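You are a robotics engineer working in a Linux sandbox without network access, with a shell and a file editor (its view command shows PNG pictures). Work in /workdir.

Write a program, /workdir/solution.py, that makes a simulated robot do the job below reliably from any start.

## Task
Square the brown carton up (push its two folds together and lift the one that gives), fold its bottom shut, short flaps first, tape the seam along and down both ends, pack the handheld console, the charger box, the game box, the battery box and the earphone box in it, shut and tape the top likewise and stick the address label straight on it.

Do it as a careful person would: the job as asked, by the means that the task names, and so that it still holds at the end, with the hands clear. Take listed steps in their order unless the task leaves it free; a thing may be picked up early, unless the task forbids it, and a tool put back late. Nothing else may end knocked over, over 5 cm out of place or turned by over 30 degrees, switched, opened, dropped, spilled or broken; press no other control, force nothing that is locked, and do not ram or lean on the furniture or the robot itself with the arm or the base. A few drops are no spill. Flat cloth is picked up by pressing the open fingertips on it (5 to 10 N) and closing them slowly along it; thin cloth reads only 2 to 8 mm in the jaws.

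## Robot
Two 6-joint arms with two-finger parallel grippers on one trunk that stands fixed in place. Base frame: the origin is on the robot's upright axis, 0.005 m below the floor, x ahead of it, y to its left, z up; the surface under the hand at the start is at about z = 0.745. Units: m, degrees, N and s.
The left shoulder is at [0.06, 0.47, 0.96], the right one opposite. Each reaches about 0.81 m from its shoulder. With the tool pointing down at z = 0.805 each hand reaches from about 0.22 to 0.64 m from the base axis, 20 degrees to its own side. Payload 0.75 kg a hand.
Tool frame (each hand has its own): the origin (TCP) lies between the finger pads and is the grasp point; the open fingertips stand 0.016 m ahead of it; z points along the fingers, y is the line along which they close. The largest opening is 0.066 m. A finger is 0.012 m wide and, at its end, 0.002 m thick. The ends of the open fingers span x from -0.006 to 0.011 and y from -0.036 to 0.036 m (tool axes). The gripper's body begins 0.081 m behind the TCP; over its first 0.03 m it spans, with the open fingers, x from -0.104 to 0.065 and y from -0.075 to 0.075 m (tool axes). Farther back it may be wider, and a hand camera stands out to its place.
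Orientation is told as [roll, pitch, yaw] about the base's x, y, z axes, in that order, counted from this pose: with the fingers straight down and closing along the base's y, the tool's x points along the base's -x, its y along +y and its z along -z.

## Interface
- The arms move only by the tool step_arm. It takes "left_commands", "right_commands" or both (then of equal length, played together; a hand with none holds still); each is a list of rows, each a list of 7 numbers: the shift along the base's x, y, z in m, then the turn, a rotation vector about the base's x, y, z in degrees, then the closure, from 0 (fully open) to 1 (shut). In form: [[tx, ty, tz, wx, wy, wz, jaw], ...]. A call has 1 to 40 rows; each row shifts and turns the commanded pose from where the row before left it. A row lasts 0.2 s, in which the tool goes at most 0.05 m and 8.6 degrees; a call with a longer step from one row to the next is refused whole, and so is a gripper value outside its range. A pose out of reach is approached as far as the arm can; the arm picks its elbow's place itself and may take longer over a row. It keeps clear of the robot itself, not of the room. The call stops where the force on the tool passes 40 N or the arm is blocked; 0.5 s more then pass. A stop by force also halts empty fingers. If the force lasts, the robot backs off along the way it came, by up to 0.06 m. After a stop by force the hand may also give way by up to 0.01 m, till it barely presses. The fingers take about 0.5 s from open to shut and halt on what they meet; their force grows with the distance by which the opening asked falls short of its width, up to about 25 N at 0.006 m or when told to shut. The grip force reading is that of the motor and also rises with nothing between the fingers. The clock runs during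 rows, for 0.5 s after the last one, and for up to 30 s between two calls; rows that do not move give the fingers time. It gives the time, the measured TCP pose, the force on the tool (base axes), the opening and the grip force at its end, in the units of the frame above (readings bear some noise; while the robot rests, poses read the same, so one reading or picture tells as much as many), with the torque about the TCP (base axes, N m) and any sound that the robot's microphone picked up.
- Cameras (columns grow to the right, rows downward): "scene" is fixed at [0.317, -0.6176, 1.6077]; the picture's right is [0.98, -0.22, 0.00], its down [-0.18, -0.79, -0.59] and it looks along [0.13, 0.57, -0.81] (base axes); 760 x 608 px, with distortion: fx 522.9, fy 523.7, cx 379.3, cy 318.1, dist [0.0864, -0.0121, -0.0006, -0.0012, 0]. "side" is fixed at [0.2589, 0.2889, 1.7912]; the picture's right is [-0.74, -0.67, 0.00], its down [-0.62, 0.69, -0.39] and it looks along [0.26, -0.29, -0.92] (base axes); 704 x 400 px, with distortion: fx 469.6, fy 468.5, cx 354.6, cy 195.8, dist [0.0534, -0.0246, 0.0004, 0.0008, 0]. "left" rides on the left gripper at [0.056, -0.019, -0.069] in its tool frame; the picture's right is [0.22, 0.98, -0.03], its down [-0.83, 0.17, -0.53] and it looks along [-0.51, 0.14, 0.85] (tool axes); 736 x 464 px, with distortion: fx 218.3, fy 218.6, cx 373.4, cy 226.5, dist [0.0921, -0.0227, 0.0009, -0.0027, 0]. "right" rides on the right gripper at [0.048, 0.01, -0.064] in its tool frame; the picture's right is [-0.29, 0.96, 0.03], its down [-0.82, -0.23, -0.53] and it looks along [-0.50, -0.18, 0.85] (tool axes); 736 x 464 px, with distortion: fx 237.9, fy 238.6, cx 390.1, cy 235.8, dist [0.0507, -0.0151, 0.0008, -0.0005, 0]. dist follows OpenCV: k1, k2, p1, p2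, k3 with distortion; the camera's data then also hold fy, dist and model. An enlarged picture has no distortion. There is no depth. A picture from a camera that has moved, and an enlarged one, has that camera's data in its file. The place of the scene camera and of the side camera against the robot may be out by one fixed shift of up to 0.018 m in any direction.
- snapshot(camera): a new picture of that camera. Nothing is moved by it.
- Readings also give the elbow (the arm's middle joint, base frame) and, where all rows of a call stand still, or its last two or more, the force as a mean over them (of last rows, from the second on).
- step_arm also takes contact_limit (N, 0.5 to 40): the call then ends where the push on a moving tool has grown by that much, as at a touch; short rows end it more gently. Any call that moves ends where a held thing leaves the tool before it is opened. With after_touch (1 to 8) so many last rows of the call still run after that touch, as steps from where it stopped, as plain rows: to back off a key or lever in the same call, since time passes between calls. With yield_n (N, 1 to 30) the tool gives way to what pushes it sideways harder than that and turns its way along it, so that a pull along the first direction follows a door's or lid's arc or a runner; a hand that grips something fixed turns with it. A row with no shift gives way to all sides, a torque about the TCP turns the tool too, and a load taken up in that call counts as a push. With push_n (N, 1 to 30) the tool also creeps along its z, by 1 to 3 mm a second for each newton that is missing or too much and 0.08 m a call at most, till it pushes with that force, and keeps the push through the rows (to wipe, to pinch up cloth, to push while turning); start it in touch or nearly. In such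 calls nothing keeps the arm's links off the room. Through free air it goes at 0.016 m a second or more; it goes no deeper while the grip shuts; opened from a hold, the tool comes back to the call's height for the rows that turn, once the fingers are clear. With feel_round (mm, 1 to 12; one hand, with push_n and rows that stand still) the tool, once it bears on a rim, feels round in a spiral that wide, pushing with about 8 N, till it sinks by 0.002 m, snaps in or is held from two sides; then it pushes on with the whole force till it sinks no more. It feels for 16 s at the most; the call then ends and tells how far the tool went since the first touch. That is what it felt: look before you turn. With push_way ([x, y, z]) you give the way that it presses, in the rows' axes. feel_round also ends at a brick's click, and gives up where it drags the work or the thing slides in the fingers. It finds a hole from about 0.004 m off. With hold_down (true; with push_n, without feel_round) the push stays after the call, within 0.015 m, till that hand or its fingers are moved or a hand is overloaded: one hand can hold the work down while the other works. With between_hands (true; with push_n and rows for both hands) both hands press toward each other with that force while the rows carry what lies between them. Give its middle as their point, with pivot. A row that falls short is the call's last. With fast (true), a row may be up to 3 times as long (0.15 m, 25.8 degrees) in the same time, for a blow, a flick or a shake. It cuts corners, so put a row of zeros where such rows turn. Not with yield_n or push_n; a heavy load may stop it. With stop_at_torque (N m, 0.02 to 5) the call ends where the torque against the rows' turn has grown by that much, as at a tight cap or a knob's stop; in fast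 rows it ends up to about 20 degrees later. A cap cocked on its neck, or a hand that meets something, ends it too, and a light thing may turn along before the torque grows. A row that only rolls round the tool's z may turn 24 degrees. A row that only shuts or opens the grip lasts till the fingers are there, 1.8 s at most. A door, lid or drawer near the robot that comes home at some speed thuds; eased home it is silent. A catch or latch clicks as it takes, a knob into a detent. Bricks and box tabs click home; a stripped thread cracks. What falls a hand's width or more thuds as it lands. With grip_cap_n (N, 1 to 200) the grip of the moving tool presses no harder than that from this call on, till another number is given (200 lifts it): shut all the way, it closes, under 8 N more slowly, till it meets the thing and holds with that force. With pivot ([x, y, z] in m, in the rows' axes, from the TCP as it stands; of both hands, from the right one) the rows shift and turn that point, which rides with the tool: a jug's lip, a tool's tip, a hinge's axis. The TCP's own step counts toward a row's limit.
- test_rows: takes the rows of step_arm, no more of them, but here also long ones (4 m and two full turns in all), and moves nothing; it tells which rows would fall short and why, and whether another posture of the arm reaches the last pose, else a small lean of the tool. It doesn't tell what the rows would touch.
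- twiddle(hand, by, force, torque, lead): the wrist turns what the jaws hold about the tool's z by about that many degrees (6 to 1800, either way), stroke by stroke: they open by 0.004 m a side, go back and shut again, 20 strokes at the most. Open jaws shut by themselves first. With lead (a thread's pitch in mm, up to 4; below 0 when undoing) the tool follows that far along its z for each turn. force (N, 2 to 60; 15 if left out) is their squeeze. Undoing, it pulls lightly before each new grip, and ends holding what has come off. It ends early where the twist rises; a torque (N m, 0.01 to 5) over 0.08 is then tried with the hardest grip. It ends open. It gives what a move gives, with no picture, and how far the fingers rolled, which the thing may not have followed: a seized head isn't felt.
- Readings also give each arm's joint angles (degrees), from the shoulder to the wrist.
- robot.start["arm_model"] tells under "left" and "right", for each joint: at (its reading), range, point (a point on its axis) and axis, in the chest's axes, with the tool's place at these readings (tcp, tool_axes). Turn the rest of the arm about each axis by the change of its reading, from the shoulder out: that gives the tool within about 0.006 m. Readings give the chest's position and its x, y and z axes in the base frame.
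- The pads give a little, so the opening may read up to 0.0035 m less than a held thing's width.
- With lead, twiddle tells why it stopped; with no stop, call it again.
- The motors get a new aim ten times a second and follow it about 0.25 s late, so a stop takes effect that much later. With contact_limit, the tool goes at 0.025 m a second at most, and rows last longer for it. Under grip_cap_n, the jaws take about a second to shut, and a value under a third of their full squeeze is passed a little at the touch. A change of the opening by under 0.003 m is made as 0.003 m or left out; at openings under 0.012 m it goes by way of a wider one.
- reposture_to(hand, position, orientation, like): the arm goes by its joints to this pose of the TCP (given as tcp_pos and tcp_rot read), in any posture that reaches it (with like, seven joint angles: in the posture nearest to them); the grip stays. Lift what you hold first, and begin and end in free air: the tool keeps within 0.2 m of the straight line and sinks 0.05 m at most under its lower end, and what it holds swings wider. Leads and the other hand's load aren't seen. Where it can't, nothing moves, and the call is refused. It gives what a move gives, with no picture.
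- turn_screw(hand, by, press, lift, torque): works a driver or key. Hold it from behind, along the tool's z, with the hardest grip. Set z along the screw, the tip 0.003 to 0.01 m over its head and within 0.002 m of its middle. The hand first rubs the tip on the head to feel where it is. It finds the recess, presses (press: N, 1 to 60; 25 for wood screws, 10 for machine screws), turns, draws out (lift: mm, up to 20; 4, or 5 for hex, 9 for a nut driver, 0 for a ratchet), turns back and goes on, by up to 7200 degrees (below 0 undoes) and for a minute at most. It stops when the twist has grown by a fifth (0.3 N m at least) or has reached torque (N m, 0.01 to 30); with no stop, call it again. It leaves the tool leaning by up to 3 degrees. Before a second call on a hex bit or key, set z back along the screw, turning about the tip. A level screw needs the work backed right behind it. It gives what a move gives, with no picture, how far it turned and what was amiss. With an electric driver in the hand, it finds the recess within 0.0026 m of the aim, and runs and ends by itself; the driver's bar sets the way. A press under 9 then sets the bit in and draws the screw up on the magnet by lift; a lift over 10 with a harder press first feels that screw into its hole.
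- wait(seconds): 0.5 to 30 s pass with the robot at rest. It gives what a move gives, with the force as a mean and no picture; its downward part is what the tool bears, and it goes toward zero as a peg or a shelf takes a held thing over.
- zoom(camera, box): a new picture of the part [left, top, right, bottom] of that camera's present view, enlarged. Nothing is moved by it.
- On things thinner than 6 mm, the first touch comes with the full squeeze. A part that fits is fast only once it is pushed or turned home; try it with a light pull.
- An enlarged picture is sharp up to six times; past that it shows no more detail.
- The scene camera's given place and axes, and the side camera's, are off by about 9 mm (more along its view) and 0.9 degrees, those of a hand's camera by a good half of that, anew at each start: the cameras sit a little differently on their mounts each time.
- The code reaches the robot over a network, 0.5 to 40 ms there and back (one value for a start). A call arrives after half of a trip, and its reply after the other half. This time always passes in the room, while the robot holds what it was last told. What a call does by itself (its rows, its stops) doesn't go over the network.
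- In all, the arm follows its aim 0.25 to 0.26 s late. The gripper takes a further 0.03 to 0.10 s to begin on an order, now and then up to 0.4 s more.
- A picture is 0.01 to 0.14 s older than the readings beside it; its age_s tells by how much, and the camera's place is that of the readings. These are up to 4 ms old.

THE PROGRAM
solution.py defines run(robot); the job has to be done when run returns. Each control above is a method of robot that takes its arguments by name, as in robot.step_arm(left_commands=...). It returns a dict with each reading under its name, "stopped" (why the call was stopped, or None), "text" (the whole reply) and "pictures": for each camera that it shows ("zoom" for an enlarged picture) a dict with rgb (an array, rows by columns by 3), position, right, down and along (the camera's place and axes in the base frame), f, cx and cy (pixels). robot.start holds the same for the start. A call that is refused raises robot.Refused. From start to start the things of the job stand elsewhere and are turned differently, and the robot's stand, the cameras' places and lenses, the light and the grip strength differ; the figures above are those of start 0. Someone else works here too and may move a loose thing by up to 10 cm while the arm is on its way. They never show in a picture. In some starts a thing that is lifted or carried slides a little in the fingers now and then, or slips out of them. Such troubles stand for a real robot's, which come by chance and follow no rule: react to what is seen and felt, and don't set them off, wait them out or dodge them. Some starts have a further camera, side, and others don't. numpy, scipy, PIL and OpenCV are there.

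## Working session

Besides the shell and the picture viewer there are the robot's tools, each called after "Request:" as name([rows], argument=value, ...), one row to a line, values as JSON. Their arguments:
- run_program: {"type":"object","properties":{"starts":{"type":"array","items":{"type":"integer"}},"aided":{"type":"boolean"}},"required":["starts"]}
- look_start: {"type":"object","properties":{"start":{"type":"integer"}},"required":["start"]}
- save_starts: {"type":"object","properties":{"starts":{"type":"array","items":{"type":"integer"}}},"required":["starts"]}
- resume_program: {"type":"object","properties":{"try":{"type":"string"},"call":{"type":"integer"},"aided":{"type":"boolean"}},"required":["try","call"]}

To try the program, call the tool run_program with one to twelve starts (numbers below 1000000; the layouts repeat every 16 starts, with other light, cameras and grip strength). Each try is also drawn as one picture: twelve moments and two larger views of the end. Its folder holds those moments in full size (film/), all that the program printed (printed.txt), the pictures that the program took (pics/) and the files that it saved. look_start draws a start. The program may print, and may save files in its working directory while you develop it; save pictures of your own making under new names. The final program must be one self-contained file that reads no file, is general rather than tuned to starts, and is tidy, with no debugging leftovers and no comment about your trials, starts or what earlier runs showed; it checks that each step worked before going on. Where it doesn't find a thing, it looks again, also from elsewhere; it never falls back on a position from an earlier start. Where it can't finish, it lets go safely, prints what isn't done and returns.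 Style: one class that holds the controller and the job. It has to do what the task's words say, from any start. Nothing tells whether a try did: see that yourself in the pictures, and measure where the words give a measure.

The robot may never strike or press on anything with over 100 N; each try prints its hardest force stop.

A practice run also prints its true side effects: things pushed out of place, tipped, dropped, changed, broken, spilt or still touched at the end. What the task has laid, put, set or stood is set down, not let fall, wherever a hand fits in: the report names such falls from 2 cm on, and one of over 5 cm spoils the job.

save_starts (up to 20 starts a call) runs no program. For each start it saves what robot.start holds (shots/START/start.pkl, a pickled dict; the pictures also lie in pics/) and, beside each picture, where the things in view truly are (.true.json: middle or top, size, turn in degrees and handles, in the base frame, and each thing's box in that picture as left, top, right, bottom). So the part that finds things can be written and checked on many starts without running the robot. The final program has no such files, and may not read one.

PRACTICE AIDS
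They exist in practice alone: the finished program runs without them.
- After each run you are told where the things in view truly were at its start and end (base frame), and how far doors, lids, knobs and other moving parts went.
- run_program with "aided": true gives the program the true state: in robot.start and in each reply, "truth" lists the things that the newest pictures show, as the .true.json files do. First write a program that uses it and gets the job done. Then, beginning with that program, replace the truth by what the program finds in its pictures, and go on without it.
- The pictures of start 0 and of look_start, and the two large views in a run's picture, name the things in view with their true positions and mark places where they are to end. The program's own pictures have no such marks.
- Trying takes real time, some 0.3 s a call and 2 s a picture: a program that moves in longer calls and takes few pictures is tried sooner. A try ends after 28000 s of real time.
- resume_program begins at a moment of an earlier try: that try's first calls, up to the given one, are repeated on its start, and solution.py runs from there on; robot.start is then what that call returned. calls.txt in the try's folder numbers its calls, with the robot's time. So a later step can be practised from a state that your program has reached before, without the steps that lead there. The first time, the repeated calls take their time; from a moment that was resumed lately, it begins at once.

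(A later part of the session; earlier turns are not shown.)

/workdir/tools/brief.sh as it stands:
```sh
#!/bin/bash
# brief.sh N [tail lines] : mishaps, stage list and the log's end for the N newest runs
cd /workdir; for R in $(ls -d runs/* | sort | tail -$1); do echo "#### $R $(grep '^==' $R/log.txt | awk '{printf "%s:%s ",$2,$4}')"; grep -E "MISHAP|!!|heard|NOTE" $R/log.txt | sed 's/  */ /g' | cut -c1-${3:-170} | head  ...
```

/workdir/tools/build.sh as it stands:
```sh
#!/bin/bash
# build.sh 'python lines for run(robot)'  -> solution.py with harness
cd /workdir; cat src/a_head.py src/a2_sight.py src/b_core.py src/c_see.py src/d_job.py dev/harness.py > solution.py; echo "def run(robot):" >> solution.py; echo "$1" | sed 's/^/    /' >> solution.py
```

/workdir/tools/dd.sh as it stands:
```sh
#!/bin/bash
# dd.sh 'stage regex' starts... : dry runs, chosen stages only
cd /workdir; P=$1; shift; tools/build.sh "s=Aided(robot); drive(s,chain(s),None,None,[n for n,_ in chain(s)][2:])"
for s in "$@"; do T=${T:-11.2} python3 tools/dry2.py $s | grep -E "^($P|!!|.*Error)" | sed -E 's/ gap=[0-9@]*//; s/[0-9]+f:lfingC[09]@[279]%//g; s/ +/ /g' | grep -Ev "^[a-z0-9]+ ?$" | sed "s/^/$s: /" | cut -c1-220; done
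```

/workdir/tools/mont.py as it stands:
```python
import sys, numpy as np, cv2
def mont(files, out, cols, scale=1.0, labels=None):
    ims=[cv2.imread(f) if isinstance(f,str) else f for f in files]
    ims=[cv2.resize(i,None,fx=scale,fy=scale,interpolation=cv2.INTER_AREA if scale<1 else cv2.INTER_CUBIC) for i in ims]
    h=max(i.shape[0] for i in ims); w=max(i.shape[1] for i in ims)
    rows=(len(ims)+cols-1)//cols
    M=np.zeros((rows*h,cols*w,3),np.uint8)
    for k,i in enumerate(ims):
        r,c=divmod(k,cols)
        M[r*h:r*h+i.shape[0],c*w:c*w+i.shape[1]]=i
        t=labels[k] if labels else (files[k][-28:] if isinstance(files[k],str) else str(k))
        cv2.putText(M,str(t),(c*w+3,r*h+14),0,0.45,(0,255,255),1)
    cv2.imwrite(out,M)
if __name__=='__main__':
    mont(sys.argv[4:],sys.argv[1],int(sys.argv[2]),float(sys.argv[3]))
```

Request:
run_program(starts=[17,18,21])

```text
start 17: the program ran to its end; ended at 487 s after 278 calls; force stops 1, the hardest at 42 N; side effects: none; picture: runs/088_start17/film.png
truly, at the start (base frame, m): handheld console middle [0.456, 0.378, 0.753], turned 21.0 degrees; brown carton inside top [0.456, 0.078, 0.813], turned -115.0 degrees; charger box middle [0.499, 0.296, 0.76], turned 163.0 degrees; game box middle [0.57, 0.385, 0.752], turned 83.0 degrees; battery box middle [0.623, 0.263, 0.753], turned 15.0 degrees; earphone box middle [0.651, 0.373, 0.756], turned 165.0 degrees; address label middle [0.408, -0.4, 0.818], turned -96.0 degrees; brown carton back bottom flap middle [0.352, -0.039, 0.746], turned to 0.0 degrees (shut 90.0, open 0.0); brown carton right bottom flap middle [0.34, -0.072, 0.739], turned to -0.0 degrees (shut 90.0, open 0.0); brown carton back wall middle [0.432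, -0.076, 0.746], turned to 178.0 degrees (shut 90.0, open 0.0); brown carton right wall middle [0.417, -0.108, 0.739], turned to 2.0 degrees (shut 90.0, open 0.0); brown carton front bottom flap middle [0.415, 0.097, 0.737], turned to 0.0 degrees (shut 90.0, open 0.0); brown carton left bottom flap middle [0.434, 0.127, 0.743], turned to 0.0 degrees (shut 90.0, open 0.0); brown carton back top flap middle [0.513, -0.114, 0.746], turned to 0.0 degrees (shut 90.0, open 0.0); brown carton right top flap middle [0.494, -0.144, 0.739], turned to -0.0 degrees (shut 90.0, open 0.0); brown carton left wall middle [0.511, 0.091, 0.743], turned to 2.0 degrees (shut 90.0, open 0.0)
truly, at the end (base frame, m): brown carton middle [0.566, 0.04, 0.787], turned -91.0 degrees; handheld console middle [0.456, 0.378, 0.753], turned 21.0 degrees; brown carton inside top [0.49, 0.042, 0.743], turned -91.0 degrees; charger box middle [0.499, 0.296, 0.76], turned 163.0 degrees; game box middle [0.57, 0.385, 0.752], turned 83.0 degrees; battery box middle [0.623, 0.263, 0.753], turned 15.0 degrees; earphone box middle [0.651, 0.373, 0.756], turned 165.0 degrees; address label middle [0.408, -0.401, 0.818], turned -96.0 degrees; brown carton left top flap middle [0.492, 0.152, 0.872], turned to 1.5 degrees (shut 90.0, open 0.0); brown carton right top flap middle [0.487, -0.07, 0.872], turned to -0.0 degrees (shut 90.0, open 0.0); brown carton back top flap middle [0.38, 0.043, 0.858], turned to -59.2 degrees (shut 90.0, open 0.0); brown carton left wall middle [0.492, 0.153, 0.787], turned to 89.2 degrees (shut 90.0, open 0.0); brown carton right wall middle [0.486, -0.07, 0.787], turned to 89.2 degrees (shut 90.0, open 0.0); brown carton back wall middle [0.413, 0.042, 0.787], turned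 to 90.8 degrees (shut 90.0, open 0.0); red tape gun middle [0.481, -0.293, 0.772], turned -7.0 degrees; brown carton front top flap middle [0.582, 0.04, 0.873], turned to -24.8 degrees (shut 90.0, open 0.0)
truly, parts that move: brown carton back bottom flap turns from 90 (shut) to 0 (open) degrees: 0 at the start, -2.3 to 90.3 on the way, 90.2 at the end; brown carton right bottom flap turns from 90 (shut) to 0 (open) degrees: -0 at the start, -0 to 140.5 on the way, 89.9 at the end; brown carton back wall turns from 90 (shut) to 0 (open) degrees: 178 at the start, 45 to 178 on the way, 90.8 at the end; brown carton right wall turns from 90 (shut) to 0 (open) degrees: 2 at the start, 2 to 135 on the way, 89.2 at the end; brown carton front bottom flap turns from 90 (shut) to 0 (open) degrees: 0 at the start, 0 to 90.3 on the way, 90.2 at the end; brown carton left bottom flap turns from 90 (shut) to 0 (open) degrees: 0 at the start, 0 to 140.9 on the way, 89.9 at the end; brown carton back top flap turns from 90 (shut) to 0 (open) degrees: 0 at the start, -113.8 to 1.2 on the way, -59.2 at the end; brown carton right top flap turns from 90 (shut) to 0 (open) degrees: -0 at the start, -0 to -0 on the way, -0 at the end
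Stopped because the left hand cannot get to [0.61 0.04 0.82]. Not done: spread the top flaps, find the items, pack them, fold the top's short flaps, turn the top's seam toward the gun, fold the top's long flaps, tape the top, stick the label on, put the gun back.

start 18: the program ran to its end; ended at 1190 s after 743 calls; force stops 2, the hardest at 40 N; side effects: none; picture: runs/088_start18/film.png
truly, at the start (base frame, m): brown carton middle [0.488, 0.083, 0.747], turned -103.0 degrees; handheld console middle [0.648, 0.497, 0.763], turned -30.0 degrees; brown carton inside top [0.445, 0.094, 0.823], turned -103.0 degrees; charger box middle [0.567, 0.448, 0.769], turned 82.0 degrees; game box middle [0.667, 0.397, 0.761], turned -105.0 degrees; battery box middle [0.543, 0.336, 0.762], turned -75.0 degrees; earphone box middle [0.669, 0.278, 0.765], turned 10.0 degrees; address label middle [0.333, -0.416, 0.828], turned -103.0 degrees; brown carton back bottom flap middle [0.367, -0.042, 0.756], turned to 0.0 degrees (shut 90.0, open 0.0); brown carton right bottom flap middle [0.362, -0.077, 0.749], turned to -0.0 degrees (shut 90.0, open 0.0); brown carton back wall middle [0.453, -0.063, 0.756], turned to 178.0 degrees (shut 90.0, open 0.0); brown carton front bottom flap middle [0.402, 0.104, 0.747], turned to 0.0 degrees (shut 90.0, open 0.0); brown carton left bottom flap middle [0.413, 0.137, 0.753], turned to 0.0 degrees (shut 90.0, open 0.0); black job board middle [0.639, 0.39, 0.749], turned 155.0 degrees; brown carton left wall middle [0.496, 0.117, 0.753], turned to 2.0 degrees (shut 90.0, open 0.0); brown carton back top flap middle [0.54, -0.083, 0.756], turned to 0.0 degrees (shut 90.0, open 0.0)
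truly, at the end (base frame, m): brown carton middle [0.508, 0.04, 0.797], turned -63.0 degrees; handheld console middle [0.408, 0.063, 0.762], turned 27.0 degrees; brown carton inside top [0.44, 0.005, 0.753], turned -63.0 degrees; charger box middle [0.415, -0.008, 0.764], turned 28.0 degrees; game box middle [0.491, -0.05, 0.76], turned -153.0 degrees; battery box middle [0.475, 0.024, 0.758], turned 28.0 degrees; earphone box middle [0.474, 0.021, 0.779], turned 27.0 degrees; address label middle [0.415, -0.005, 0.85], turned -151.0 degrees; brown carton left top flap middle [0.407, 0.07, 0.844], turned to 89.9 degrees (shut 90.0, open 0.0); brown carton left wall middle [0.389, 0.104, 0.797], turned to 89.4 degrees (shut 90.0, open 0.0); brown carton back top flap middle [0.406, -0.014, 0.848], turned to 90.3 degrees (shut 90.0, open 0.0); brown carton front top flap middle [0.474, 0.023, 0.848], turned to 90.2 degrees (shut 90.0, open 0.0); brown carton left bottom flap middle [0.407, 0.07, 0.75], turned to 89.7 degrees (shut 90.0, open 0.0); brown carton back wall middle [0.372, -0.031, 0.797], turned to 90.6 degrees (shut 90.0, open 0.0); brown carton right top flap middle [0.473, -0.061, 0.844], turned to 90.0 degrees (shut 90.0, open 0.0); brown carton back bottom flap middle [0.406, -0.014, 0.747], turned to 90.0 degrees (shut 90.0, open 0.0)
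truly, parts that move: brown carton back bottom flap turns from 90 (shut) to 0 (open) degrees: 0 at the start, -2.5 to 90.3 on the way, 90 at the end; brown carton right bottom flap turns from 90 (shut) to 0 (open) degrees: -0 at the start, -0 to 140.7 on the way, 89.7 at the end; brown carton back wall turns from 90 (shut) to 0 (open) degrees: 178 at the start, 45 to 178 on the way, 90.6 at the end; brown carton front bottom flap turns from 90 (shut) to 0 (open) degrees: 0 at the start, 0 to 90.3 on the way, 90 at the end; brown carton left bottom flap turns from 90 (shut) to 0 (open) degrees: 0 at the start, -0.3 to 141.3 on the way, 89.7 at the end; brown carton left wall turns from 90 (shut) to 0 (open) degrees: 2 at the start, 2 to 90.3 on the way, 89.4 at the end; brown carton back top flap turns from 90 (shut) to 0 (open) degrees: 0 at the start, -107.3 to 90.3 on the way, 90.3 at the end; brown carton right wall turns from 90 (shut) to 0 (open) degrees: 2 at the start, 2 to 135 on the way, 89.4 at the end
The carton is packed, taped and labelled.

start 21: the program ran to its end; ended at 983 s after 581 calls; force stops 0; side effects: none; picture: runs/088_start21/film.png
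truly, at the start (base frame, m): brown carton middle [0.47, 0.054, 0.746], turned -92.0 degrees; handheld console middle [0.485, 0.475, 0.762], turned 163.0 degrees; brown carton inside top [0.425, 0.055, 0.823], turned -92.0 degrees; charger box middle [0.451, 0.376, 0.769], turned 103.0 degrees; game box middle [0.564, 0.378, 0.761], turned 110.0 degrees; battery box middle [0.482, 0.258, 0.762], turned -174.0 degrees; earphone box middle [0.587, 0.277, 0.765], turned -155.0 degrees; address label middle [0.418, -0.393, 0.828], turned -88.0 degrees; brown carton back bottom flap middle [0.377, -0.093, 0.755], turned to 0.0 degrees (shut 90.0, open 0.0); black job board middle [0.542, 0.367, 0.748], turned -172.0 degrees; brown carton right bottom flap middle [0.379, -0.128, 0.749], turned to -0.0 degrees (shut 90.0, open 0.0); brown carton front bottom flap middle [0.381, 0.057, 0.746], turned to 0.0 degrees (shut 90.0, open 0.0); brown carton left bottom flap middle [0.386, 0.092, 0.753], turned to 0.0 degrees (shut 90.0, open 0.0); brown carton back wall middle [0.465, -0.096, 0.755], turned to 178.0 degrees (shut 90.0, open 0.0); brown carton right wall middle [0.464, -0.131, 0.749], turned to 2.0 degrees (shut 90.0, open 0.0); brown carton left wall middle [0.471, 0.089, 0.753], turned to 2.0 degrees (shut 90.0, open 0.0)
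truly, at the end (base frame, m): brown carton middle [0.512, 0.048, 0.797], turned -62.0 degrees; handheld console middle [0.413, 0.071, 0.762], turned -154.0 degrees; brown carton inside top [0.444, 0.012, 0.752], turned -62.0 degrees; charger box middle [0.419, -0.005, 0.764], turned -153.0 degrees; game box middle [0.497, -0.043, 0.76], turned -153.0 degrees; battery box middle [0.482, 0.028, 0.758], turned -153.0 degrees; earphone box middle [0.481, 0.028, 0.78], turned -153.0 degrees; address label middle [0.42, 0.0, 0.849], turned -149.0 degrees; brown carton left top flap middle [0.411, 0.076, 0.844], turned to 90.0 degrees (shut 90.0, open 0.0); brown carton left wall middle [0.392, 0.109, 0.797], turned to 89.0 degrees (shut 90.0, open 0.0); brown carton front top flap middle [0.478, 0.03, 0.847], turned to 90.2 degrees (shut 90.0, open 0.0); brown carton back top flap middle [0.411, -0.008, 0.847], turned to 90.3 degrees (shut 90.0, open 0.0); brown carton left bottom flap middle [0.411, 0.076, 0.75], turned to 89.7 degrees (shut 90.0, open 0.0); brown carton back wall middle [0.377, -0.026, 0.797], turned to 91.0 degrees (shut 90.0, open 0.0); brown carton right top flap middle [0.479, -0.055, 0.844], turned to 90.0 degrees (shut 90.0, open 0.0); brown carton front bottom flap middle [0.478, 0.03, 0.746], turned to 90.0 degrees (shut 90.0, open 0.0)
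truly, parts that move: brown carton back bottom flap turns from 90 (shut) to 0 (open) degrees: 0 at the start, -3 to 90.3 on the way, 90 at the end; brown carton right bottom flap turns from 90 (shut) to 0 (open) degrees: -0 at the start, -0 to 141.9 on the way, 89.8 at the end; brown carton front bottom flap turns from 90 (shut) to 0 (open) degrees: 0 at the start, -1.5 to 90.3 on the way, 90 at the end; brown carton left bottom flap turns from 90 (shut) to 0 (open) degrees: 0 at the start, 0 to 141.3 on the way, 89.7 at the end; brown carton back wall turns from 90 (shut) to 0 (open) degrees: 178 at the start, 45 to 178 on the way, 91 at the end; brown carton right wall turns from 90 (shut) to 0 (open) degrees: 2 at the start, 2 to 135 on the way, 89 at the end; brown carton left wall turns from 90 (shut) to 0 (open) degrees: 2 at the start, 2 to 89.6 on the way, 89 at the end; brown carton back top flap turns from 90 (shut) to 0 (open) degrees: 0 at the start, -107.9 to 90.3 on the way, 90.3 at the end
The carton is packed, taped and labelled.
```

```bash
cd /workdir && tools/dd.sh 'nothing' ; grep -n -i "stop" runs/088_start17/calls.txt | head -5 | cut -c1-250; grep -n -i "stop" runs/088_start18/calls.txt | head -5| cut -c1-250; sed -n 230,234p runs/088_start17/calls.txt | cut -c1-200
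```

```text
230 408.3 s snapshot
231 408.3 s zoom
232 408.3 s zoom
233 415.0 s step_arm
234 418.6 s step_arm
```

Request:
run_program(starts=[17,18,0,3,8,9], aided=true)

```text
start 17: the program ran to its end; ended at 930 s after 542 calls; force stops 0; side effects: none; picture: runs/089_start17/film.png
truly, at the start (base frame, m): handheld console middle [0.456, 0.378, 0.753], turned 21.0 degrees; brown carton inside top [0.456, 0.078, 0.813], turned -115.0 degrees; charger box middle [0.499, 0.296, 0.76], turned 163.0 degrees; game box middle [0.57, 0.385, 0.752], turned 83.0 degrees; battery box middle [0.623, 0.263, 0.753], turned 15.0 degrees; earphone box middle [0.651, 0.373, 0.756], turned 165.0 degrees; address label middle [0.408, -0.4, 0.818], turned -96.0 degrees; brown carton back bottom flap middle [0.352, -0.039, 0.746], turned to 0.0 degrees (shut 90.0, open 0.0); brown carton right bottom flap middle [0.34, -0.072, 0.739], turned to -0.0 degrees (shut 90.0, open 0.0); brown carton back wall middle [0.432, -0.076, 0.746], turned to 178.0 degrees (shut 90.0, open 0.0); brown carton right wall middle [0.417, -0.108, 0.739], turned to 2.0 degrees (shut 90.0, open 0.0); brown carton front bottom flap middle [0.415, 0.097, 0.737], turned to 0.0 degrees (shut 90.0, open 0.0); brown carton left bottom flap middle [0.434, 0.127, 0.743], turned to 0.0 degrees (shut 90.0, open 0.0); brown carton back top flap middle [0.513, -0.114, 0.746], turned to 0.0 degrees (shut 90.0, open 0.0); brown carton right top flap middle [0.494, -0.144, 0.739], turned to -0.0 degrees (shut 90.0, open 0.0); brown carton left wall middle [0.511, 0.091, 0.743], turned to 2.0 degrees (shut 90.0, open 0.0)
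truly, at the end (base frame, m): brown carton middle [0.512, 0.043, 0.787], turned -62.0 degrees; handheld console middle [0.412, 0.069, 0.752], turned 27.0 degrees; brown carton inside top [0.444, 0.007, 0.743], turned -62.0 degrees; charger box middle [0.413, -0.008, 0.756], turned -152.0 degrees; game box middle [0.494, -0.043, 0.751], turned 25.0 degrees; battery box middle [0.476, 0.027, 0.749], turned 28.0 degrees; earphone box middle [0.477, 0.023, 0.772], turned -153.0 degrees; address label middle [0.421, -0.005, 0.84], turned -150.0 degrees; brown carton left top flap middle [0.41, 0.072, 0.834], turned to 90.0 degrees (shut 90.0, open 0.0); brown carton front top flap middle [0.478, 0.025, 0.838], turned to 90.2 degrees (shut 90.0, open 0.0); brown carton left wall middle [0.392, 0.106, 0.787], turned to 89.6 degrees (shut 90.0, open 0.0); brown carton back top flap middle [0.41, -0.012, 0.838], turned to 90.3 degrees (shut 90.0, open 0.0); brown carton left bottom flap middle [0.41, 0.072, 0.74], turned to 89.7 degrees (shut 90.0, open 0.0); brown carton back wall middle [0.376, -0.029, 0.787], turned to 90.4 degrees (shut 90.0, open 0.0); brown carton right top flap middle [0.479, -0.058, 0.834], turned to 90.0 degrees (shut 90.0, open 0.0); brown carton front bottom flap middle [0.478, 0.025, 0.737], turned to 90.0 degrees (shut 90.0, open 0.0)
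truly, parts that move: brown carton back bottom flap turns from 90 (shut) to 0 (open) degrees: 0 at the start, -2.5 to 90.3 on the way, 90 at the end; brown carton right bottom flap turns from 90 (shut) to 0 (open) degrees: -0 at the start, -0 to 140.7 on the way, 89.7 at the end; brown carton back wall turns from 90 (shut) to 0 (open) degrees: 178 at the start, 45 to 178 on the way, 90.4 at the end; brown carton right wall turns from 90 (shut) to 0 (open) degrees: 2 at the start, 2 to 135 on the way, 89.6 at the end; brown carton front bottom flap turns from 90 (shut) to 0 (open) degrees: 0 at the start, 0 to 90.3 on the way, 90 at the end; brown carton left bottom flap turns from 90 (shut) to 0 (open) degrees: 0 at the start, 0 to 141.1 on the way, 89.7 at the end; brown carton back top flap turns from 90 (shut) to 0 (open) degrees: 0 at the start, -108.9 to 90.3 on the way, 90.3 at the end; brown carton right top flap turns from 90 (shut) to 0 (open) degrees: -0 at the start, -0 to 140.6 on the way, 90 at the end

start 18: the program ran to its end; ended at 943 s after 535 calls; force stops 0; side effects: none; picture: runs/089_start18/film.png
truly, at the start (base frame, m): brown carton middle [0.488, 0.083, 0.747], turned -103.0 degrees; handheld console middle [0.648, 0.497, 0.763], turned -30.0 degrees; brown carton inside top [0.445, 0.094, 0.823], turned -103.0 degrees; charger box middle [0.567, 0.448, 0.769], turned 82.0 degrees; game box middle [0.667, 0.397, 0.761], turned -105.0 degrees; battery box middle [0.543, 0.336, 0.762], turned -75.0 degrees; earphone box middle [0.669, 0.278, 0.765], turned 10.0 degrees; address label middle [0.333, -0.416, 0.828], turned -103.0 degrees; brown carton back bottom flap middle [0.367, -0.042, 0.756], turned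 to 0.0 degrees (shut 90.0, open 0.0); brown carton right bottom flap middle [0.362, -0.077, 0.749], turned to -0.0 degrees (shut 90.0, open 0.0); brown carton back wall middle [0.453, -0.063, 0.756], turned to 178.0 degrees (shut 90.0, open 0.0); brown carton front bottom flap middle [0.402, 0.104, 0.747], turned to 0.0 degrees (shut 90.0, open 0.0); brown carton left bottom flap middle [0.413, 0.137, 0.753], turned to 0.0 degrees (shut 90.0, open 0.0); black job board middle [0.639, 0.39, 0.749], turned 155.0 degrees; brown carton left wall middle [0.496, 0.117, 0.753], turned to 2.0 degrees (shut 90.0, open 0.0); brown carton back top flap middle [0.54, -0.083, 0.756], turned to 0.0 degrees (shut 90.0, open 0.0)
truly, at the end (base frame, m): brown carton middle [0.509, 0.041, 0.797], turned -63.0 degrees; handheld console middle [0.408, 0.063, 0.762], turned 26.0 degrees; brown carton inside top [0.44, 0.006, 0.753], turned -63.0 degrees; charger box middle [0.41, -0.01, 0.764], turned 27.0 degrees; game box middle [0.492, -0.048, 0.76], turned -154.0 degrees; battery box middle [0.474, 0.022, 0.758], turned 26.0 degrees; earphone box middle [0.478, 0.023, 0.779], turned 27.0 degrees; address label middle [0.413, 0.001, 0.85], turned -150.0 degrees; brown carton left top flap middle [0.407, 0.072, 0.844], turned to 90.0 degrees (shut 90.0, open 0.0); brown carton left wall middle [0.39, 0.106, 0.797], turned to 89.5 degrees (shut 90.0, open 0.0); brown carton back top flap middle [0.406, -0.012, 0.848], turned to 90.3 degrees (shut 90.0, open 0.0); brown carton front top flap middle [0.475, 0.024, 0.848], turned to 90.2 degrees (shut 90.0, open 0.0); brown carton left bottom flap middle [0.407, 0.072, 0.75], turned to 89.7 degrees (shut 90.0, open 0.0); brown carton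 back wall middle [0.372, -0.029, 0.797], turned to 90.5 degrees (shut 90.0, open 0.0); brown carton right top flap middle [0.473, -0.06, 0.844], turned to 90.0 degrees (shut 90.0, open 0.0); brown carton back bottom flap middle [0.406, -0.012, 0.747], turned to 90.0 degrees (shut 90.0, open 0.0)
truly, parts that move: brown carton back bottom flap turns from 90 (shut) to 0 (open) degrees: 0 at the start, -3 to 90.3 on the way, 90 at the end; brown carton right bottom flap turns from 90 (shut) to 0 (open) degrees: -0 at the start, -0 to 140.9 on the way, 89.7 at the end; brown carton back wall turns from 90 (shut) to 0 (open) degrees: 178 at the start, 45 to 178 on the way, 90.5 at the end; brown carton front bottom flap turns from 90 (shut) to 0 (open) degrees: 0 at the start, 0 to 90.3 on the way, 90 at the end; brown carton left bottom flap turns from 90 (shut) to 0 (open) degrees: 0 at the start, -0.1 to 141.4 on the way, 89.7 at the end; brown carton left wall turns from 90 (shut) to 0 (open) degrees: 2 at the start, 2 to 89.9 on the way, 89.5 at the end; brown carton back top flap turns from 90 (shut) to 0 (open) degrees: 0 at the start, -110.3 to 90.3 on the way, 90.3 at the end; brown carton right wall turns from 90 (shut) to 0 (open) degrees: 2 at the start, 2 to 135 on the way, 89.5 at the end

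start 0: the program ran to its end; ended at 340 s after 228 calls; force stops 3, the hardest at 50 N; side effects: none; picture: runs/089_start0/film.png
truly, at the start (base frame, m): brown carton middle [0.402, 0.073, 0.747], turned -82.0 degrees; handheld console middle [0.537, 0.358, 0.763], turned -112.0 degrees; brown carton inside top [0.358, 0.066, 0.824], turned -82.0 degrees; charger box middle [0.614, 0.282, 0.771], turned 17.0 degrees; game box middle [0.645, 0.417, 0.763], turned -106.0 degrees; battery box middle [0.71, 0.265, 0.764], turned -159.0 degrees; earphone box middle [0.721, 0.377, 0.767], turned 164.0 degrees; address label middle [0.314, -0.424, 0.828], turned -101.0 degrees; brown carton back bottom flap middle [0.334, -0.088, 0.756], turned to 0.0 degrees (shut 90.0, open 0.0); brown carton back wall middle [0.422, -0.076, 0.756], turned to 178.0 degrees (shut 90.0, open 0.0); brown carton front bottom flap middle [0.314, 0.06, 0.747], turned to 0.0 degrees (shut 90.0, open 0.0); brown carton right bottom flap middle [0.343, -0.122, 0.75], turned to -0.0 degrees (shut 90.0, open 0.0); brown carton right wall middle [0.427, -0.111, 0.75], turned to 2.0 degrees (shut 90.0, open 0.0); brown carton left bottom flap middle [0.313, 0.096, 0.754], turned to 0.0 degrees (shut 90.0, open 0.0); brown carton left wall middle [0.397, 0.107, 0.754], turned to 2.0 degrees (shut 90.0, open 0.0); brown carton back top flap middle [0.51, -0.064, 0.756], turned to 0.0 degrees (shut 90.0, open 0.0)
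truly, at the end (base frame, m): brown carton middle [0.358, -0.112, 0.872], turned -38.0 degrees; handheld console middle [0.537, 0.358, 0.763], turned -112.0 degrees; brown carton inside top [0.405, -0.051, 0.916], turned -38.0 degrees; charger box middle [0.614, 0.282, 0.771], turned 17.0 degrees; game box middle [0.645, 0.417, 0.763], turned -106.0 degrees; battery box middle [0.71, 0.265, 0.764], turned -159.0 degrees; earphone box middle [0.721, 0.377, 0.767], turned 164.0 degrees; address label middle [0.314, -0.424, 0.828], turned -101.0 degrees; brown carton right bottom flap middle [0.464, -0.096, 0.92], turned to 87.3 degrees (shut 90.0, open 0.0); brown carton right wall middle [0.494, -0.12, 0.872], turned to 89.7 degrees (shut 90.0, open 0.0); brown carton left bottom flap middle [0.347, -0.006, 0.92], turned to 87.3 degrees (shut 90.0, open 0.0); brown carton front bottom flap middle [0.377, -0.088, 0.946], turned to 52.8 degrees (shut 90.0, open 0.0); brown carton back bottom flap middle [0.434, -0.015, 0.946], turned to 52.8 degrees (shut 90.0, open 0.0); brown carton left wall middle [0.317, 0.018, 0.872], turned to 89.7 degrees (shut 90.0, open 0.0); brown carton right top flap middle [0.494, -0.12, 0.787], turned to -0.0 degrees (shut 90.0, open 0.0); brown carton back wall middle [0.453, 0.009, 0.872], turned to 90.3 degrees (shut 90.0, open 0.0)
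truly, parts that move: brown carton back bottom flap turns from 90 (shut) to 0 (open) degrees: 0 at the start, -2.7 to 90.3 on the way, 52.8 at the end; brown carton back wall turns from 90 (shut) to 0 (open) degrees: 178 at the start, 45 to 178 on the way, 90.3 at the end; brown carton front bottom flap turns from 90 (shut) to 0 (open) degrees: 0 at the start, -0.2 to 90.3 on the way, 52.8 at the end; brown carton right bottom flap turns from 90 (shut) to 0 (open) degrees: -0 at the start, -0 to 139.9 on the way, 87.3 at the end; brown carton right wall turns from 90 (shut) to 0 (open) degrees: 2 at the start, 2 to 135 on the way, 89.7 at the end; brown carton left bottom flap turns from 90 (shut) to 0 (open) degrees: 0 at the start, 0 to 141.5 on the way, 87.3 at the end; brown carton left wall turns from 90 (shut) to 0 (open) degrees: 2 at the start, 2 to 91.3 on the way, 89.7 at the end; brown carton back top flap turns from 90 (shut) to 0 (open) degrees: 0 at the start, 0 to 0 on the way, 0 at the end

start 3: the program ran to its end; ended at 898 s after 526 calls; force stops 0; side effects: pk label is still touched; picture: runs/089_start3/film.png
truly, at the start (base frame, m): brown carton middle [0.487, 0.044, 0.751], turned -101.0 degrees; handheld console middle [0.553, 0.242, 0.767], turned 154.0 degrees; brown carton inside top [0.444, 0.053, 0.827], turned -101.0 degrees; charger box middle [0.659, 0.319, 0.773], turned -67.0 degrees; game box middle [0.548, 0.349, 0.766], turned -35.0 degrees; battery box middle [0.68, 0.433, 0.767], turned 139.0 degrees; earphone box middle [0.575, 0.471, 0.769], turned -85.0 degrees; address label middle [0.291, -0.361, 0.832], turned -104.0 degrees; brown carton back bottom flap middle [0.371, -0.086, 0.76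], turned to 0.0 degrees (shut 90.0, open 0.0); black job board middle [0.594, 0.367, 0.753], turned -24.0 degrees; brown carton right bottom flap middle [0.368, -0.121, 0.753], turned to -0.0 degrees (shut 90.0, open 0.0); brown carton back wall middle [0.458, -0.103, 0.76], turned to 178.0 degrees (shut 90.0, open 0.0); brown carton front bottom flap middle [0.4, 0.061, 0.751], turned to 0.0 degrees (shut 90.0, open 0.0); brown carton left bottom flap middle [0.411, 0.095, 0.757], turned to 0.0 degrees (shut 90.0, open 0.0); red tape gun middle [0.376, -0.261, 0.786], turned -14.0 degrees; brown carton left wall middle [0.494, 0.078, 0.757], turned to 2.0 degrees (shut 90.0, open 0.0)
truly, at the end (base frame, m): brown carton middle [0.502, 0.042, 0.801], turned -62.0 degrees; handheld console middle [0.402, 0.067, 0.766], turned -155.0 degrees; brown carton inside top [0.434, 0.006, 0.757], turned -62.0 degrees; charger box middle [0.408, -0.009, 0.769], turned 26.0 degrees; game box middle [0.487, -0.046, 0.765], turned 25.0 degrees; battery box middle [0.469, 0.023, 0.762], turned -153.0 degrees; earphone box middle [0.47, 0.026, 0.784], turned -63.0 degrees; address label middle [0.403, -0.018, 0.919], turned -163.0 degrees; brown carton back top flap middle [0.4, -0.013, 0.852], turned to 90.3 degrees (shut 90.0, open 0.0); brown carton left top flap middle [0.401, 0.071, 0.848], turned to 90.0 degrees (shut 90.0, open 0.0); brown carton back wall middle [0.366, -0.03, 0.801], turned to 90.5 degrees (shut 90.0, open 0.0); brown carton front top flap middle [0.468, 0.024, 0.852], turned to 90.3 degrees (shut 90.0, open 0.0); brown carton right top flap middle [0.468, -0.06, 0.848], turned to 90.0 degrees (shut 90.0, open 0.0); brown carton left wall middle [0.383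, 0.105, 0.801], turned to 89.5 degrees (shut 90.0, open 0.0); brown carton back bottom flap middle [0.4, -0.013, 0.751], turned to 90.0 degrees (shut 90.0, open 0.0); brown carton left bottom flap middle [0.401, 0.071, 0.754], turned to 89.7 degrees (shut 90.0, open 0.0)
truly, parts that move: brown carton back bottom flap turns from 90 (shut) to 0 (open) degrees: 0 at the start, -2.6 to 90.3 on the way, 90 at the end; brown carton right bottom flap turns from 90 (shut) to 0 (open) degrees: -0 at the start, -0 to 140.6 on the way, 89.7 at the end; brown carton back wall turns from 90 (shut) to 0 (open) degrees: 178 at the start, 45 to 178 on the way, 90.5 at the end; brown carton front bottom flap turns from 90 (shut) to 0 (open) degrees: 0 at the start, -1.5 to 90.3 on the way, 90 at the end; brown carton left bottom flap turns from 90 (shut) to 0 (open) degrees: 0 at the start, 0 to 141.2 on the way, 89.7 at the end; brown carton left wall turns from 90 (shut) to 0 (open) degrees: 2 at the start, 2 to 89.6 on the way, 89.5 at the end; brown carton back top flap turns from 90 (shut) to 0 (open) degrees: 0 at the start, -108.3 to 90.3 on the way, 90.3 at the end; brown carton left top flap turns from 90 (shut) to 0 (open) degrees: 0 at the start, 0 to 141.5 on the way, 90 at the end

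start 8: the program ran to its end; ended at 898 s after 512 calls; force stops 0; side effects: none; picture: runs/089_start8/film.png
truly, at the start (base frame, m): brown carton middle [0.452, 0.12, 0.748], turned -93.0 degrees; handheld console middle [0.583, 0.411, 0.764], turned -120.0 degrees; brown carton inside top [0.407, 0.122, 0.825], turned -93.0 degrees; charger box middle [0.527, 0.51, 0.771], turned -109.0 degrees; game box middle [0.475, 0.414, 0.763], turned -74.0 degrees; battery box middle [0.435, 0.529, 0.764], turned 3.0 degrees; earphone box middle [0.363, 0.417, 0.767], turned -28.0 degrees; address label middle [0.435, -0.358, 0.83], turned -85.0 degrees; label feeder middle [0.461, -0.356, 0.792], turned -85.0 degrees; red plug middle [0.616, -0.725, 0.752], turned -18.0 degrees; black plug middle [0.647, -0.707, 0.752], turned 57.0 degrees; black job board middle [0.473, 0.452, 0.751], turned 73.0 degrees; cream job board middle [0.495, -0.295, 0.751], turned -85.0 degrees; white plug middle [0.716, -0.669, 0.752], turned 1.0 degrees; red tape gun middle [0.484, -0.235, 0.784], turned 5.0 degrees; brown carton left bottom flap middle [0.369, 0.16, 0.755], turned to 0.0 degrees (shut 90.0, open 0.0)
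truly, at the end (base frame, m): brown carton middle [0.514, 0.048, 0.799], turned -62.0 degrees; handheld console middle [0.414, 0.073, 0.764], turned -153.0 degrees; brown carton inside top [0.446, 0.012, 0.754], turned -62.0 degrees; charger box middle [0.419, -0.007, 0.767], turned -152.0 degrees; game box middle [0.501, -0.044, 0.763], turned 27.0 degrees; battery box middle [0.484, 0.03, 0.76], turned 28.0 degrees; earphone box middle [0.485, 0.03, 0.783], turned 27.0 degrees; address label middle [0.422, -0.003, 0.851], turned -149.0 degrees; brown carton left top flap middle [0.412, 0.076, 0.846], turned to 90.0 degrees (shut 90.0, open 0.0); brown carton left wall middle [0.394, 0.11, 0.799], turned to 89.4 degrees (shut 90.0, open 0.0); brown carton back top flap middle [0.413, -0.008, 0.849], turned to 90.3 degrees (shut 90.0, open 0.0); brown carton front top flap middle [0.48, 0.03, 0.849], turned to 90.3 degrees (shut 90.0, open 0.0); brown carton left bottom flap middle [0.412, 0.076, 0.752], turned to 89.7 degrees (shut 90.0, open 0.0); brown carton back wall middle [0.379, -0.026, 0.799], turned to 90.6 degrees (shut 90.0, open 0.0); brown carton right top flap middle [0.481, -0.054, 0.846], turned to 90.0 degrees (shut 90.0, open 0.0); brown carton back bottom flap middle [0.413, -0.008, 0.748], turned to 90.0 degrees (shut 90.0, open 0.0)
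truly, parts that move: brown carton left bottom flap turns from 90 (shut) to 0 (open) degrees: 0 at the start, 0 to 141.8 on the way, 89.7 at the end; brown carton left wall turns from 90 (shut) to 0 (open) degrees: 2 at the start, 2 to 135 on the way, 89.4 at the end; brown carton front bottom flap turns from 90 (shut) to 0 (open) degrees: 0 at the start, -1.5 to 90.3 on the way, 90 at the end; brown carton left top flap turns from 90 (shut) to 0 (open) degrees: 0 at the start, 0 to 141.4 on the way, 90 at the end; brown carton right bottom flap turns from 90 (shut) to 0 (open) degrees: -0 at the start, -0 to 141.3 on the way, 89.7 at the end; brown carton back bottom flap turns from 90 (shut) to 0 (open) degrees: 0 at the start, -2.9 to 90.3 on the way, 90 at the end; brown carton right wall turns from 90 (shut) to 0 (open) degrees: 2 at the start, 2 to 135 on the way, 89.4 at the end; brown carton back wall turns from 90 (shut) to 0 (open) degrees: 178 at the start, 45 to 178 on the way, 90.6 at the end

start 9: the program ran to its end; ended at 942 s after 542 calls; force stops 0; side effects: none; picture: runs/089_start9/film.png
truly, at the start (base frame, m): brown carton middle [0.445, 0.083, 0.742], turned -89.0 degrees; handheld console middle [0.365, 0.463, 0.758], turned -125.0 degrees; brown carton inside top [0.4, 0.082, 0.819], turned -89.0 degrees; charger box middle [0.446, 0.345, 0.766], turned 147.0 degrees; game box middle [0.476, 0.452, 0.758], turned -5.0 degrees; battery box middle [0.55, 0.344, 0.759], turned -125.0 degrees; earphone box middle [0.582, 0.459, 0.762], turned -120.0 degrees; address label middle [0.39, -0.376, 0.823], turned -91.0 degrees; brown carton back bottom flap middle [0.359, -0.069, 0.751], turned to 0.0 degrees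 (shut 90.0, open 0.0); brown carton right bottom flap middle [0.363, -0.104, 0.744], turned to -0.0 degrees (shut 90.0, open 0.0); brown carton back wall middle [0.448, -0.067, 0.751], turned to 178.0 degrees (shut 90.0, open 0.0); brown carton front bottom flap middle [0.356, 0.081, 0.742], turned to 0.0 degrees (shut 90.0, open 0.0); brown carton right wall middle [0.448, -0.102, 0.744], turned to 2.0 degrees (shut 90.0, open 0.0); brown carton left bottom flap middle [0.359, 0.116, 0.748], turned to 0.0 degrees (shut 90.0, open 0.0); brown carton left wall middle [0.444, 0.118, 0.748], turned to 2.0 degrees (shut 90.0, open 0.0); brown carton back top flap middle [0.536, -0.065, 0.751], turned to 0.0 degrees (shut 90.0, open 0.0)
truly, at the end (base frame, m): brown carton middle [0.517, 0.044, 0.792], turned -63.0 degrees; handheld console middle [0.426, 0.072, 0.757], turned -157.0 degrees; brown carton inside top [0.448, 0.01, 0.748], turned -63.0 degrees; charger box middle [0.419, -0.005, 0.762], turned -153.0 degrees; game box middle [0.499, -0.044, 0.757], turned 25.0 degrees; battery box middle [0.485, 0.024, 0.754], turned -154.0 degrees; earphone box middle [0.488, 0.018, 0.779], turned -65.0 degrees; address label middle [0.425, -0.002, 0.845], turned -150.0 degrees; brown carton left top flap middle [0.416, 0.075, 0.839], turned to 90.0 degrees (shut 90.0, open 0.0); brown carton left wall middle [0.398, 0.109, 0.792], turned to 89.6 degrees (shut 90.0, open 0.0); brown carton back top flap middle [0.414, -0.009, 0.843], turned to 90.3 degrees (shut 90.0, open 0.0); brown carton front top flap middle [0.483, 0.027, 0.843], turned to 90.2 degrees (shut 90.0, open 0.0); brown carton back wall middle [0.38, -0.026, 0.792], turned to 90.4 degrees (shut 90.0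, open 0.0); brown carton left bottom flap middle [0.416, 0.075, 0.746], turned to 89.7 degrees (shut 90.0, open 0.0); brown carton right top flap middle [0.481, -0.057, 0.839], turned to 90.0 degrees (shut 90.0, open 0.0); brown carton back bottom flap middle [0.414, -0.009, 0.742], turned to 90.0 degrees (shut 90.0, open 0.0)
truly, parts that move: brown carton back bottom flap turns from 90 (shut) to 0 (open) degrees: 0 at the start, -1.8 to 90.3 on the way, 90 at the end; brown carton right bottom flap turns from 90 (shut) to 0 (open) degrees: -0 at the start, -0 to 141 on the way, 89.7 at the end; brown carton back wall turns from 90 (shut) to 0 (open) degrees: 178 at the start, 45 to 178 on the way, 90.4 at the end; brown carton front bottom flap turns from 90 (shut) to 0 (open) degrees: 0 at the start, 0 to 90.3 on the way, 90 at the end; brown carton right wall turns from 90 (shut) to 0 (open) degrees: 2 at the start, 2 to 135 on the way, 89.6 at the end; brown carton left bottom flap turns from 90 (shut) to 0 (open) degrees: 0 at the start, 0 to 141.4 on the way, 89.7 at the end; brown carton left wall turns from 90 (shut) to 0 (open) degrees: 2 at the start, 2 to 90.9 on the way, 89.6 at the end; brown carton back top flap turns from 90 (shut) to 0 (open) degrees: 0 at the start, -110.2 to 90.3 on the way, 90.3 at the end
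```

```bash
cd /workdir; tools/brief.sh 6 2
```

```text
#### runs/089_start0 survey:0 table:49 open:74 square:89 stand:100 short1:112 slide1:124 long1:132 tape1:141 
 !! 163 stopped in row 6 (right hand): the force on the tool passed its limit at 46 N (the readings are from after the stop); the commanded pose is now the measured one [
 MISHAP 163 the arms were stopped: stopped in row 6 (right hand): the force on the tool passed its limit at 46 N (the readings are from after the stop); the commanded pos
 !! 188 stopped in row 6 (right hand): the force on the tool passed its limit at 45 N (the readings are from after the stop); the commanded pose is now the measured one [
 MISHAP 188 the arms were stopped: stopped in row 6 (right hand): the force on the tool passed its limit at 45 N (the readings are from after the stop); the commanded pos
 !! 213 stopped in row 6 (right hand): the force on the tool passed its limit at 50 N (the readings are from after the stop); the commanded pose is now the measured one [
 MISHAP 213 the arms were stopped: stopped in row 6 (right hand): the force on the tool passed its limit at 50 N (the readings are from after the stop); the commanded pos
...
 tape False e51221222212111...000 ..................... #30
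RuntimeError: the arms were stopped: stopped in row 6 (right hand): the force on the tool passed its limit at 50 N (the readings are from after the stop); the commanded p
#### runs/089_start17 survey:0 table:49 open:74 square:96 stand:107 short1:119 slide1:131 long1:139 tape1:148 flip:202 splay:232 items:241 pack:247 short2:397 slide3:409 long2:417 tape2:426 label:480 tidy:538 end:542 
 heard 186 ['snap']
 heard 449 ['snap', 'rip', 'rip']
 heard 464 ['snap', 'rip', 'snap']
...
 gun [478,-292,-8,774] [0.49] #84
== end call 542 t 930 cpu 56
#### runs/089_start18 survey:0 table:49 open:74 square:89 stand:100 short1:112 slide1:124 long1:132 tape1:141 flip:195 splay:225 items:234 pack:240 short2:390 slide3:402 long2:410 tape2:419 label:473 tidy:531 end:535 
 heard 179 ['snap']
 heard 442 ['snap', 'rip']
 heard 457 ['snap', 'rip', 'snap', 'rip', 'snap']
...
 gun [426,-311,-12,783] [0.48] #83
== end call 535 t 942 cpu 55
#### runs/089_start3 survey:0 table:49 open:74 square:103 stand:114 short1:126 slide1:138 long1:146 tape1:155 flip:221 splay:251 items:260 pack:266 short2:416 slide3:428 long2:436 tape2:445 label:499 
 heard 205 ['snap']
 heard 468 ['snap', 'rip']
 heard 483 ['snap', 'rip', 'snap']
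...
 hanging [-4.5,-11.1,-12.0] [-13,-12,-10] [0.48] #83
RuntimeError: the right hand cannot get to [0.37 0.03 0.92]
#### runs/089_start8 survey:0 table:49 open:74 square:96 stand:107 short1:119 slide1:131 long1:139 tape1:148 flip:202 splay:232 items:241 pack:247 short2:367 slide3:379 long2:387 tape2:396 label:450 tidy:508 end:512 
 heard 186 ['snap']
 heard 419 ['snap', 'rip']
 heard 433 ['rip', 'snap', 'rip']
 heard 434 ['snap']
...
 gun [487,-241,3,787] [0.53] #74
== end call 512 t 898 cpu 53
#### runs/089_start9 survey:0 table:49 open:74 square:96 stand:107 short1:119 slide1:131 long1:139 tape1:148 flip:202 splay:232 items:241 pack:247 short2:389 slide3:401 long2:409 tape2:418 label:472 tidy:538 end:542 
 heard 186 ['snap']
 MISHAP 321 the battery box is no longer where it was
 heard 455 ['rip', 'snap', 'rip']
 heard 456 ['snap']
 heard 475 ['thud']
...
 gun [449,-263,-2,777] [0.49] #81
== end call 542 t 942 cpu 55
```

```bash
cd /workdir && ls runs/088_start17 runs/088_start17/film | head -30; ls runs/088_start17/pics | tail -32 | tr '\n' ' '; echo; diff <(cut -d' ' -f1,4 runs/088_start17/calls.txt) <(cut -d' ' -f1,4 runs/089_start17/calls.txt) | head -3;  diff <(cut -d' ' -f1,4 runs/088_start18/calls.txt) <(cut -d' ' -f1,4 runs/089_start18/calls.txt) | head -3; sed -n '232,278p' runs/088_start17/calls.txt | awk '{printf "%s:%s:%s ",$1,$2,substr($4,1,2)}'
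```

```text
runs/088_start17:
calls.txt
film
film.png
pics
printed.txt
solution.py

runs/088_start17/film:
00_0s.png
01_25s.png
02_49s.png
03_82s.png
04_110s.png
05_143s.png
06_168s.png
07_217s.png
08_275s.png
09_341s.png
10_404s.png
11_487s.png
280_left.json 280_left.png 281_right.json 281_right.png 282_zoom.json 282_zoom.png 283_zoom.json 283_zoom.png 291_left.json 291_left.png 292_right.json 292_right.png 293_zoom.json 293_zoom.png 294_zoom.json 294_zoom.png 301_left.json 301_left.png 302_right.json 302_right.png 303_zoom.json 303_zoom.png 304_zoom.json 304_zoom.png 312_left.json 312_left.png 313_right.json 313_right.png 314_zoom.json 314_zoom.png 315_zoom.json 315_zoom.png 
235c235
< 235 step_arm
---
290c290
< 290 snapshot
---
232:408.3:zo 233:415.0:st 234:418.6:st 235:420.5:st 236:422.2:st 237:423.7:st 238:425.2:st 239:426.7:st 240:428.4:st 241:429.9:st 242:434.9:st 243:434.9:sn 244:434.9:sn 245:434.9:zo 246:434.9:zo 247:440.4:st 248:442.2:st 249:443.7:st 250:445.0:st 251:446.5:st 252:451.2:st 253:451.2:sn 254:451.3:sn 255:451.3:zo 256:451.3:zo 257:456.6:st 258:457.9:st 259:459.4:st 260:460.7:st 261:462.2:st 262:466.9:st 263:466.9:sn 264:466.9:sn 265:467.0:zo 266:467.0:zo 267:472.2:st 268:474.4:st 269:476.0:st 270:477.3:st 271:478.8:st 272:483.5:st 273:483.5:sn 274:483.6:sn 275:483.6:zo 276:483.6:zo 277:485.4:st 278:486.7:st 
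```

```bash
cd /workdir && ls runs/088_start17/pics | grep png | tail -26 | tr '\n' ' '; python3 tools/mont.py tmp/v.png 4 0.55 $(ls runs/088_start17/pics/*.png | tail -20 | head -8); sed -n '/== flip/,/== items/p' runs/089_start17/log.txt | tail -12 | cut -c1-250
```

```text
243_zoom.png 244_zoom.png 252_left.png 253_right.png 254_zoom.png 255_zoom.png 265_left.png 266_right.png 267_zoom.png 268_zoom.png 280_left.png 281_right.png 282_zoom.png 283_zoom.png 291_left.png 292_right.png 293_zoom.png 294_zoom.png 301_left.png 302_right.png 303_zoom.png 304_zoom.png 312_left.png 313_right.png 314_zoom.png 315_zoom.png    225 l [510, 72, 892] err [2, 0, 5] F [1, 0, 1] w2.3/33 q3 62 frontB=90 frontT=-1 leftB=89 leftW=89 rightW=89 C[512, 57, 789] -90/90
   226 l [510, 72, 888] err [1, 0, 1] F [2, -1, -1] w13.3/0 q3 62 backW=90 frontB=90 frontT=-1 leftB=89 leftW=89 C[512, 57, 787] -90/90
   227 l [508, 112, 937] err [1, 0, 0] F [-1, 0, -2] w52.4/0 q3 66 backW=90 frontB=90 frontT=-1 leftB=89 leftW=89 C[512, 57, 787] -90/90
   228 l [337, 233, 1054] err [1, 2, 2] F [1, 0, 0] w66.1/0 q3 90 r [340, -163, 1059] err [0, 0, 1] F [2, 1, 0] w66.1/0 q3 84 backW=90 frontT=-1 leftB=89 leftW=89 rightW=89 C[512, 57, 787] -90/90
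  stands [432, 55, -90, 2, 1, 0, -1, 4] err [-4, -1, 0, 1, 1, 0, 0, 3] [0.17, 0.18, 0.16] #24
== splay call 232 t 410 cpu 37
   233 l [478, 54, 946] err [-1, -1, -1] F [0, 0, 0] w0.0/23 q3 80 r [386, 56, 948] err [2, 2, 1] F [6, 6, 1] w0.0/25 q3 70 backW=90 frontB=90 frontT=-1 leftW=89 rightW=89 C[512, 57, 787] -90/90
   234 l [564, 52, 828] err [4, -3, 11] F [2, -2, 3] w0.0/23 q3 63 r [300, 54, 821] err [-2, 0, 4] F [0, -1, 3] w0.0/26 q3 93 backB=90 backT=-107 backW=90 frontB=90 frontT=-110 leftW=89 C[516, 46, 787] -95/90
   236 l [549, 54, 955] err [0, -2, 1] F [1, -1, -1] w0.0/24 q3 58 r [314, 53, 952] err [0, -2, -2] F [1, 2, 0] w0.0/25 q3 84 backT=-64 backW=90 frontB=90 frontT=-66 leftW=89 rightW=89 C[515, 46, 787] -94/90
   237 l [338, 231, 1051] err [0, -1, -1] F [0, 0, -1] w65.9/0 q3 90 r [341, -166, 1059] err [1, -2, 1] F [3, 3, 3] w65.5/0 q3 84 backT=-64 backW=90 frontT=-66 leftB=89 leftW=89 rightW=89 C[515, 46, 787] -94/90
  carton [434, 52, -95, -1, 2, 1, -65, -62] err [-5, 0, 0, -1, 2, 1, 2, 2] [0.23] #25
== items call 241 t 436 cpu 37
```

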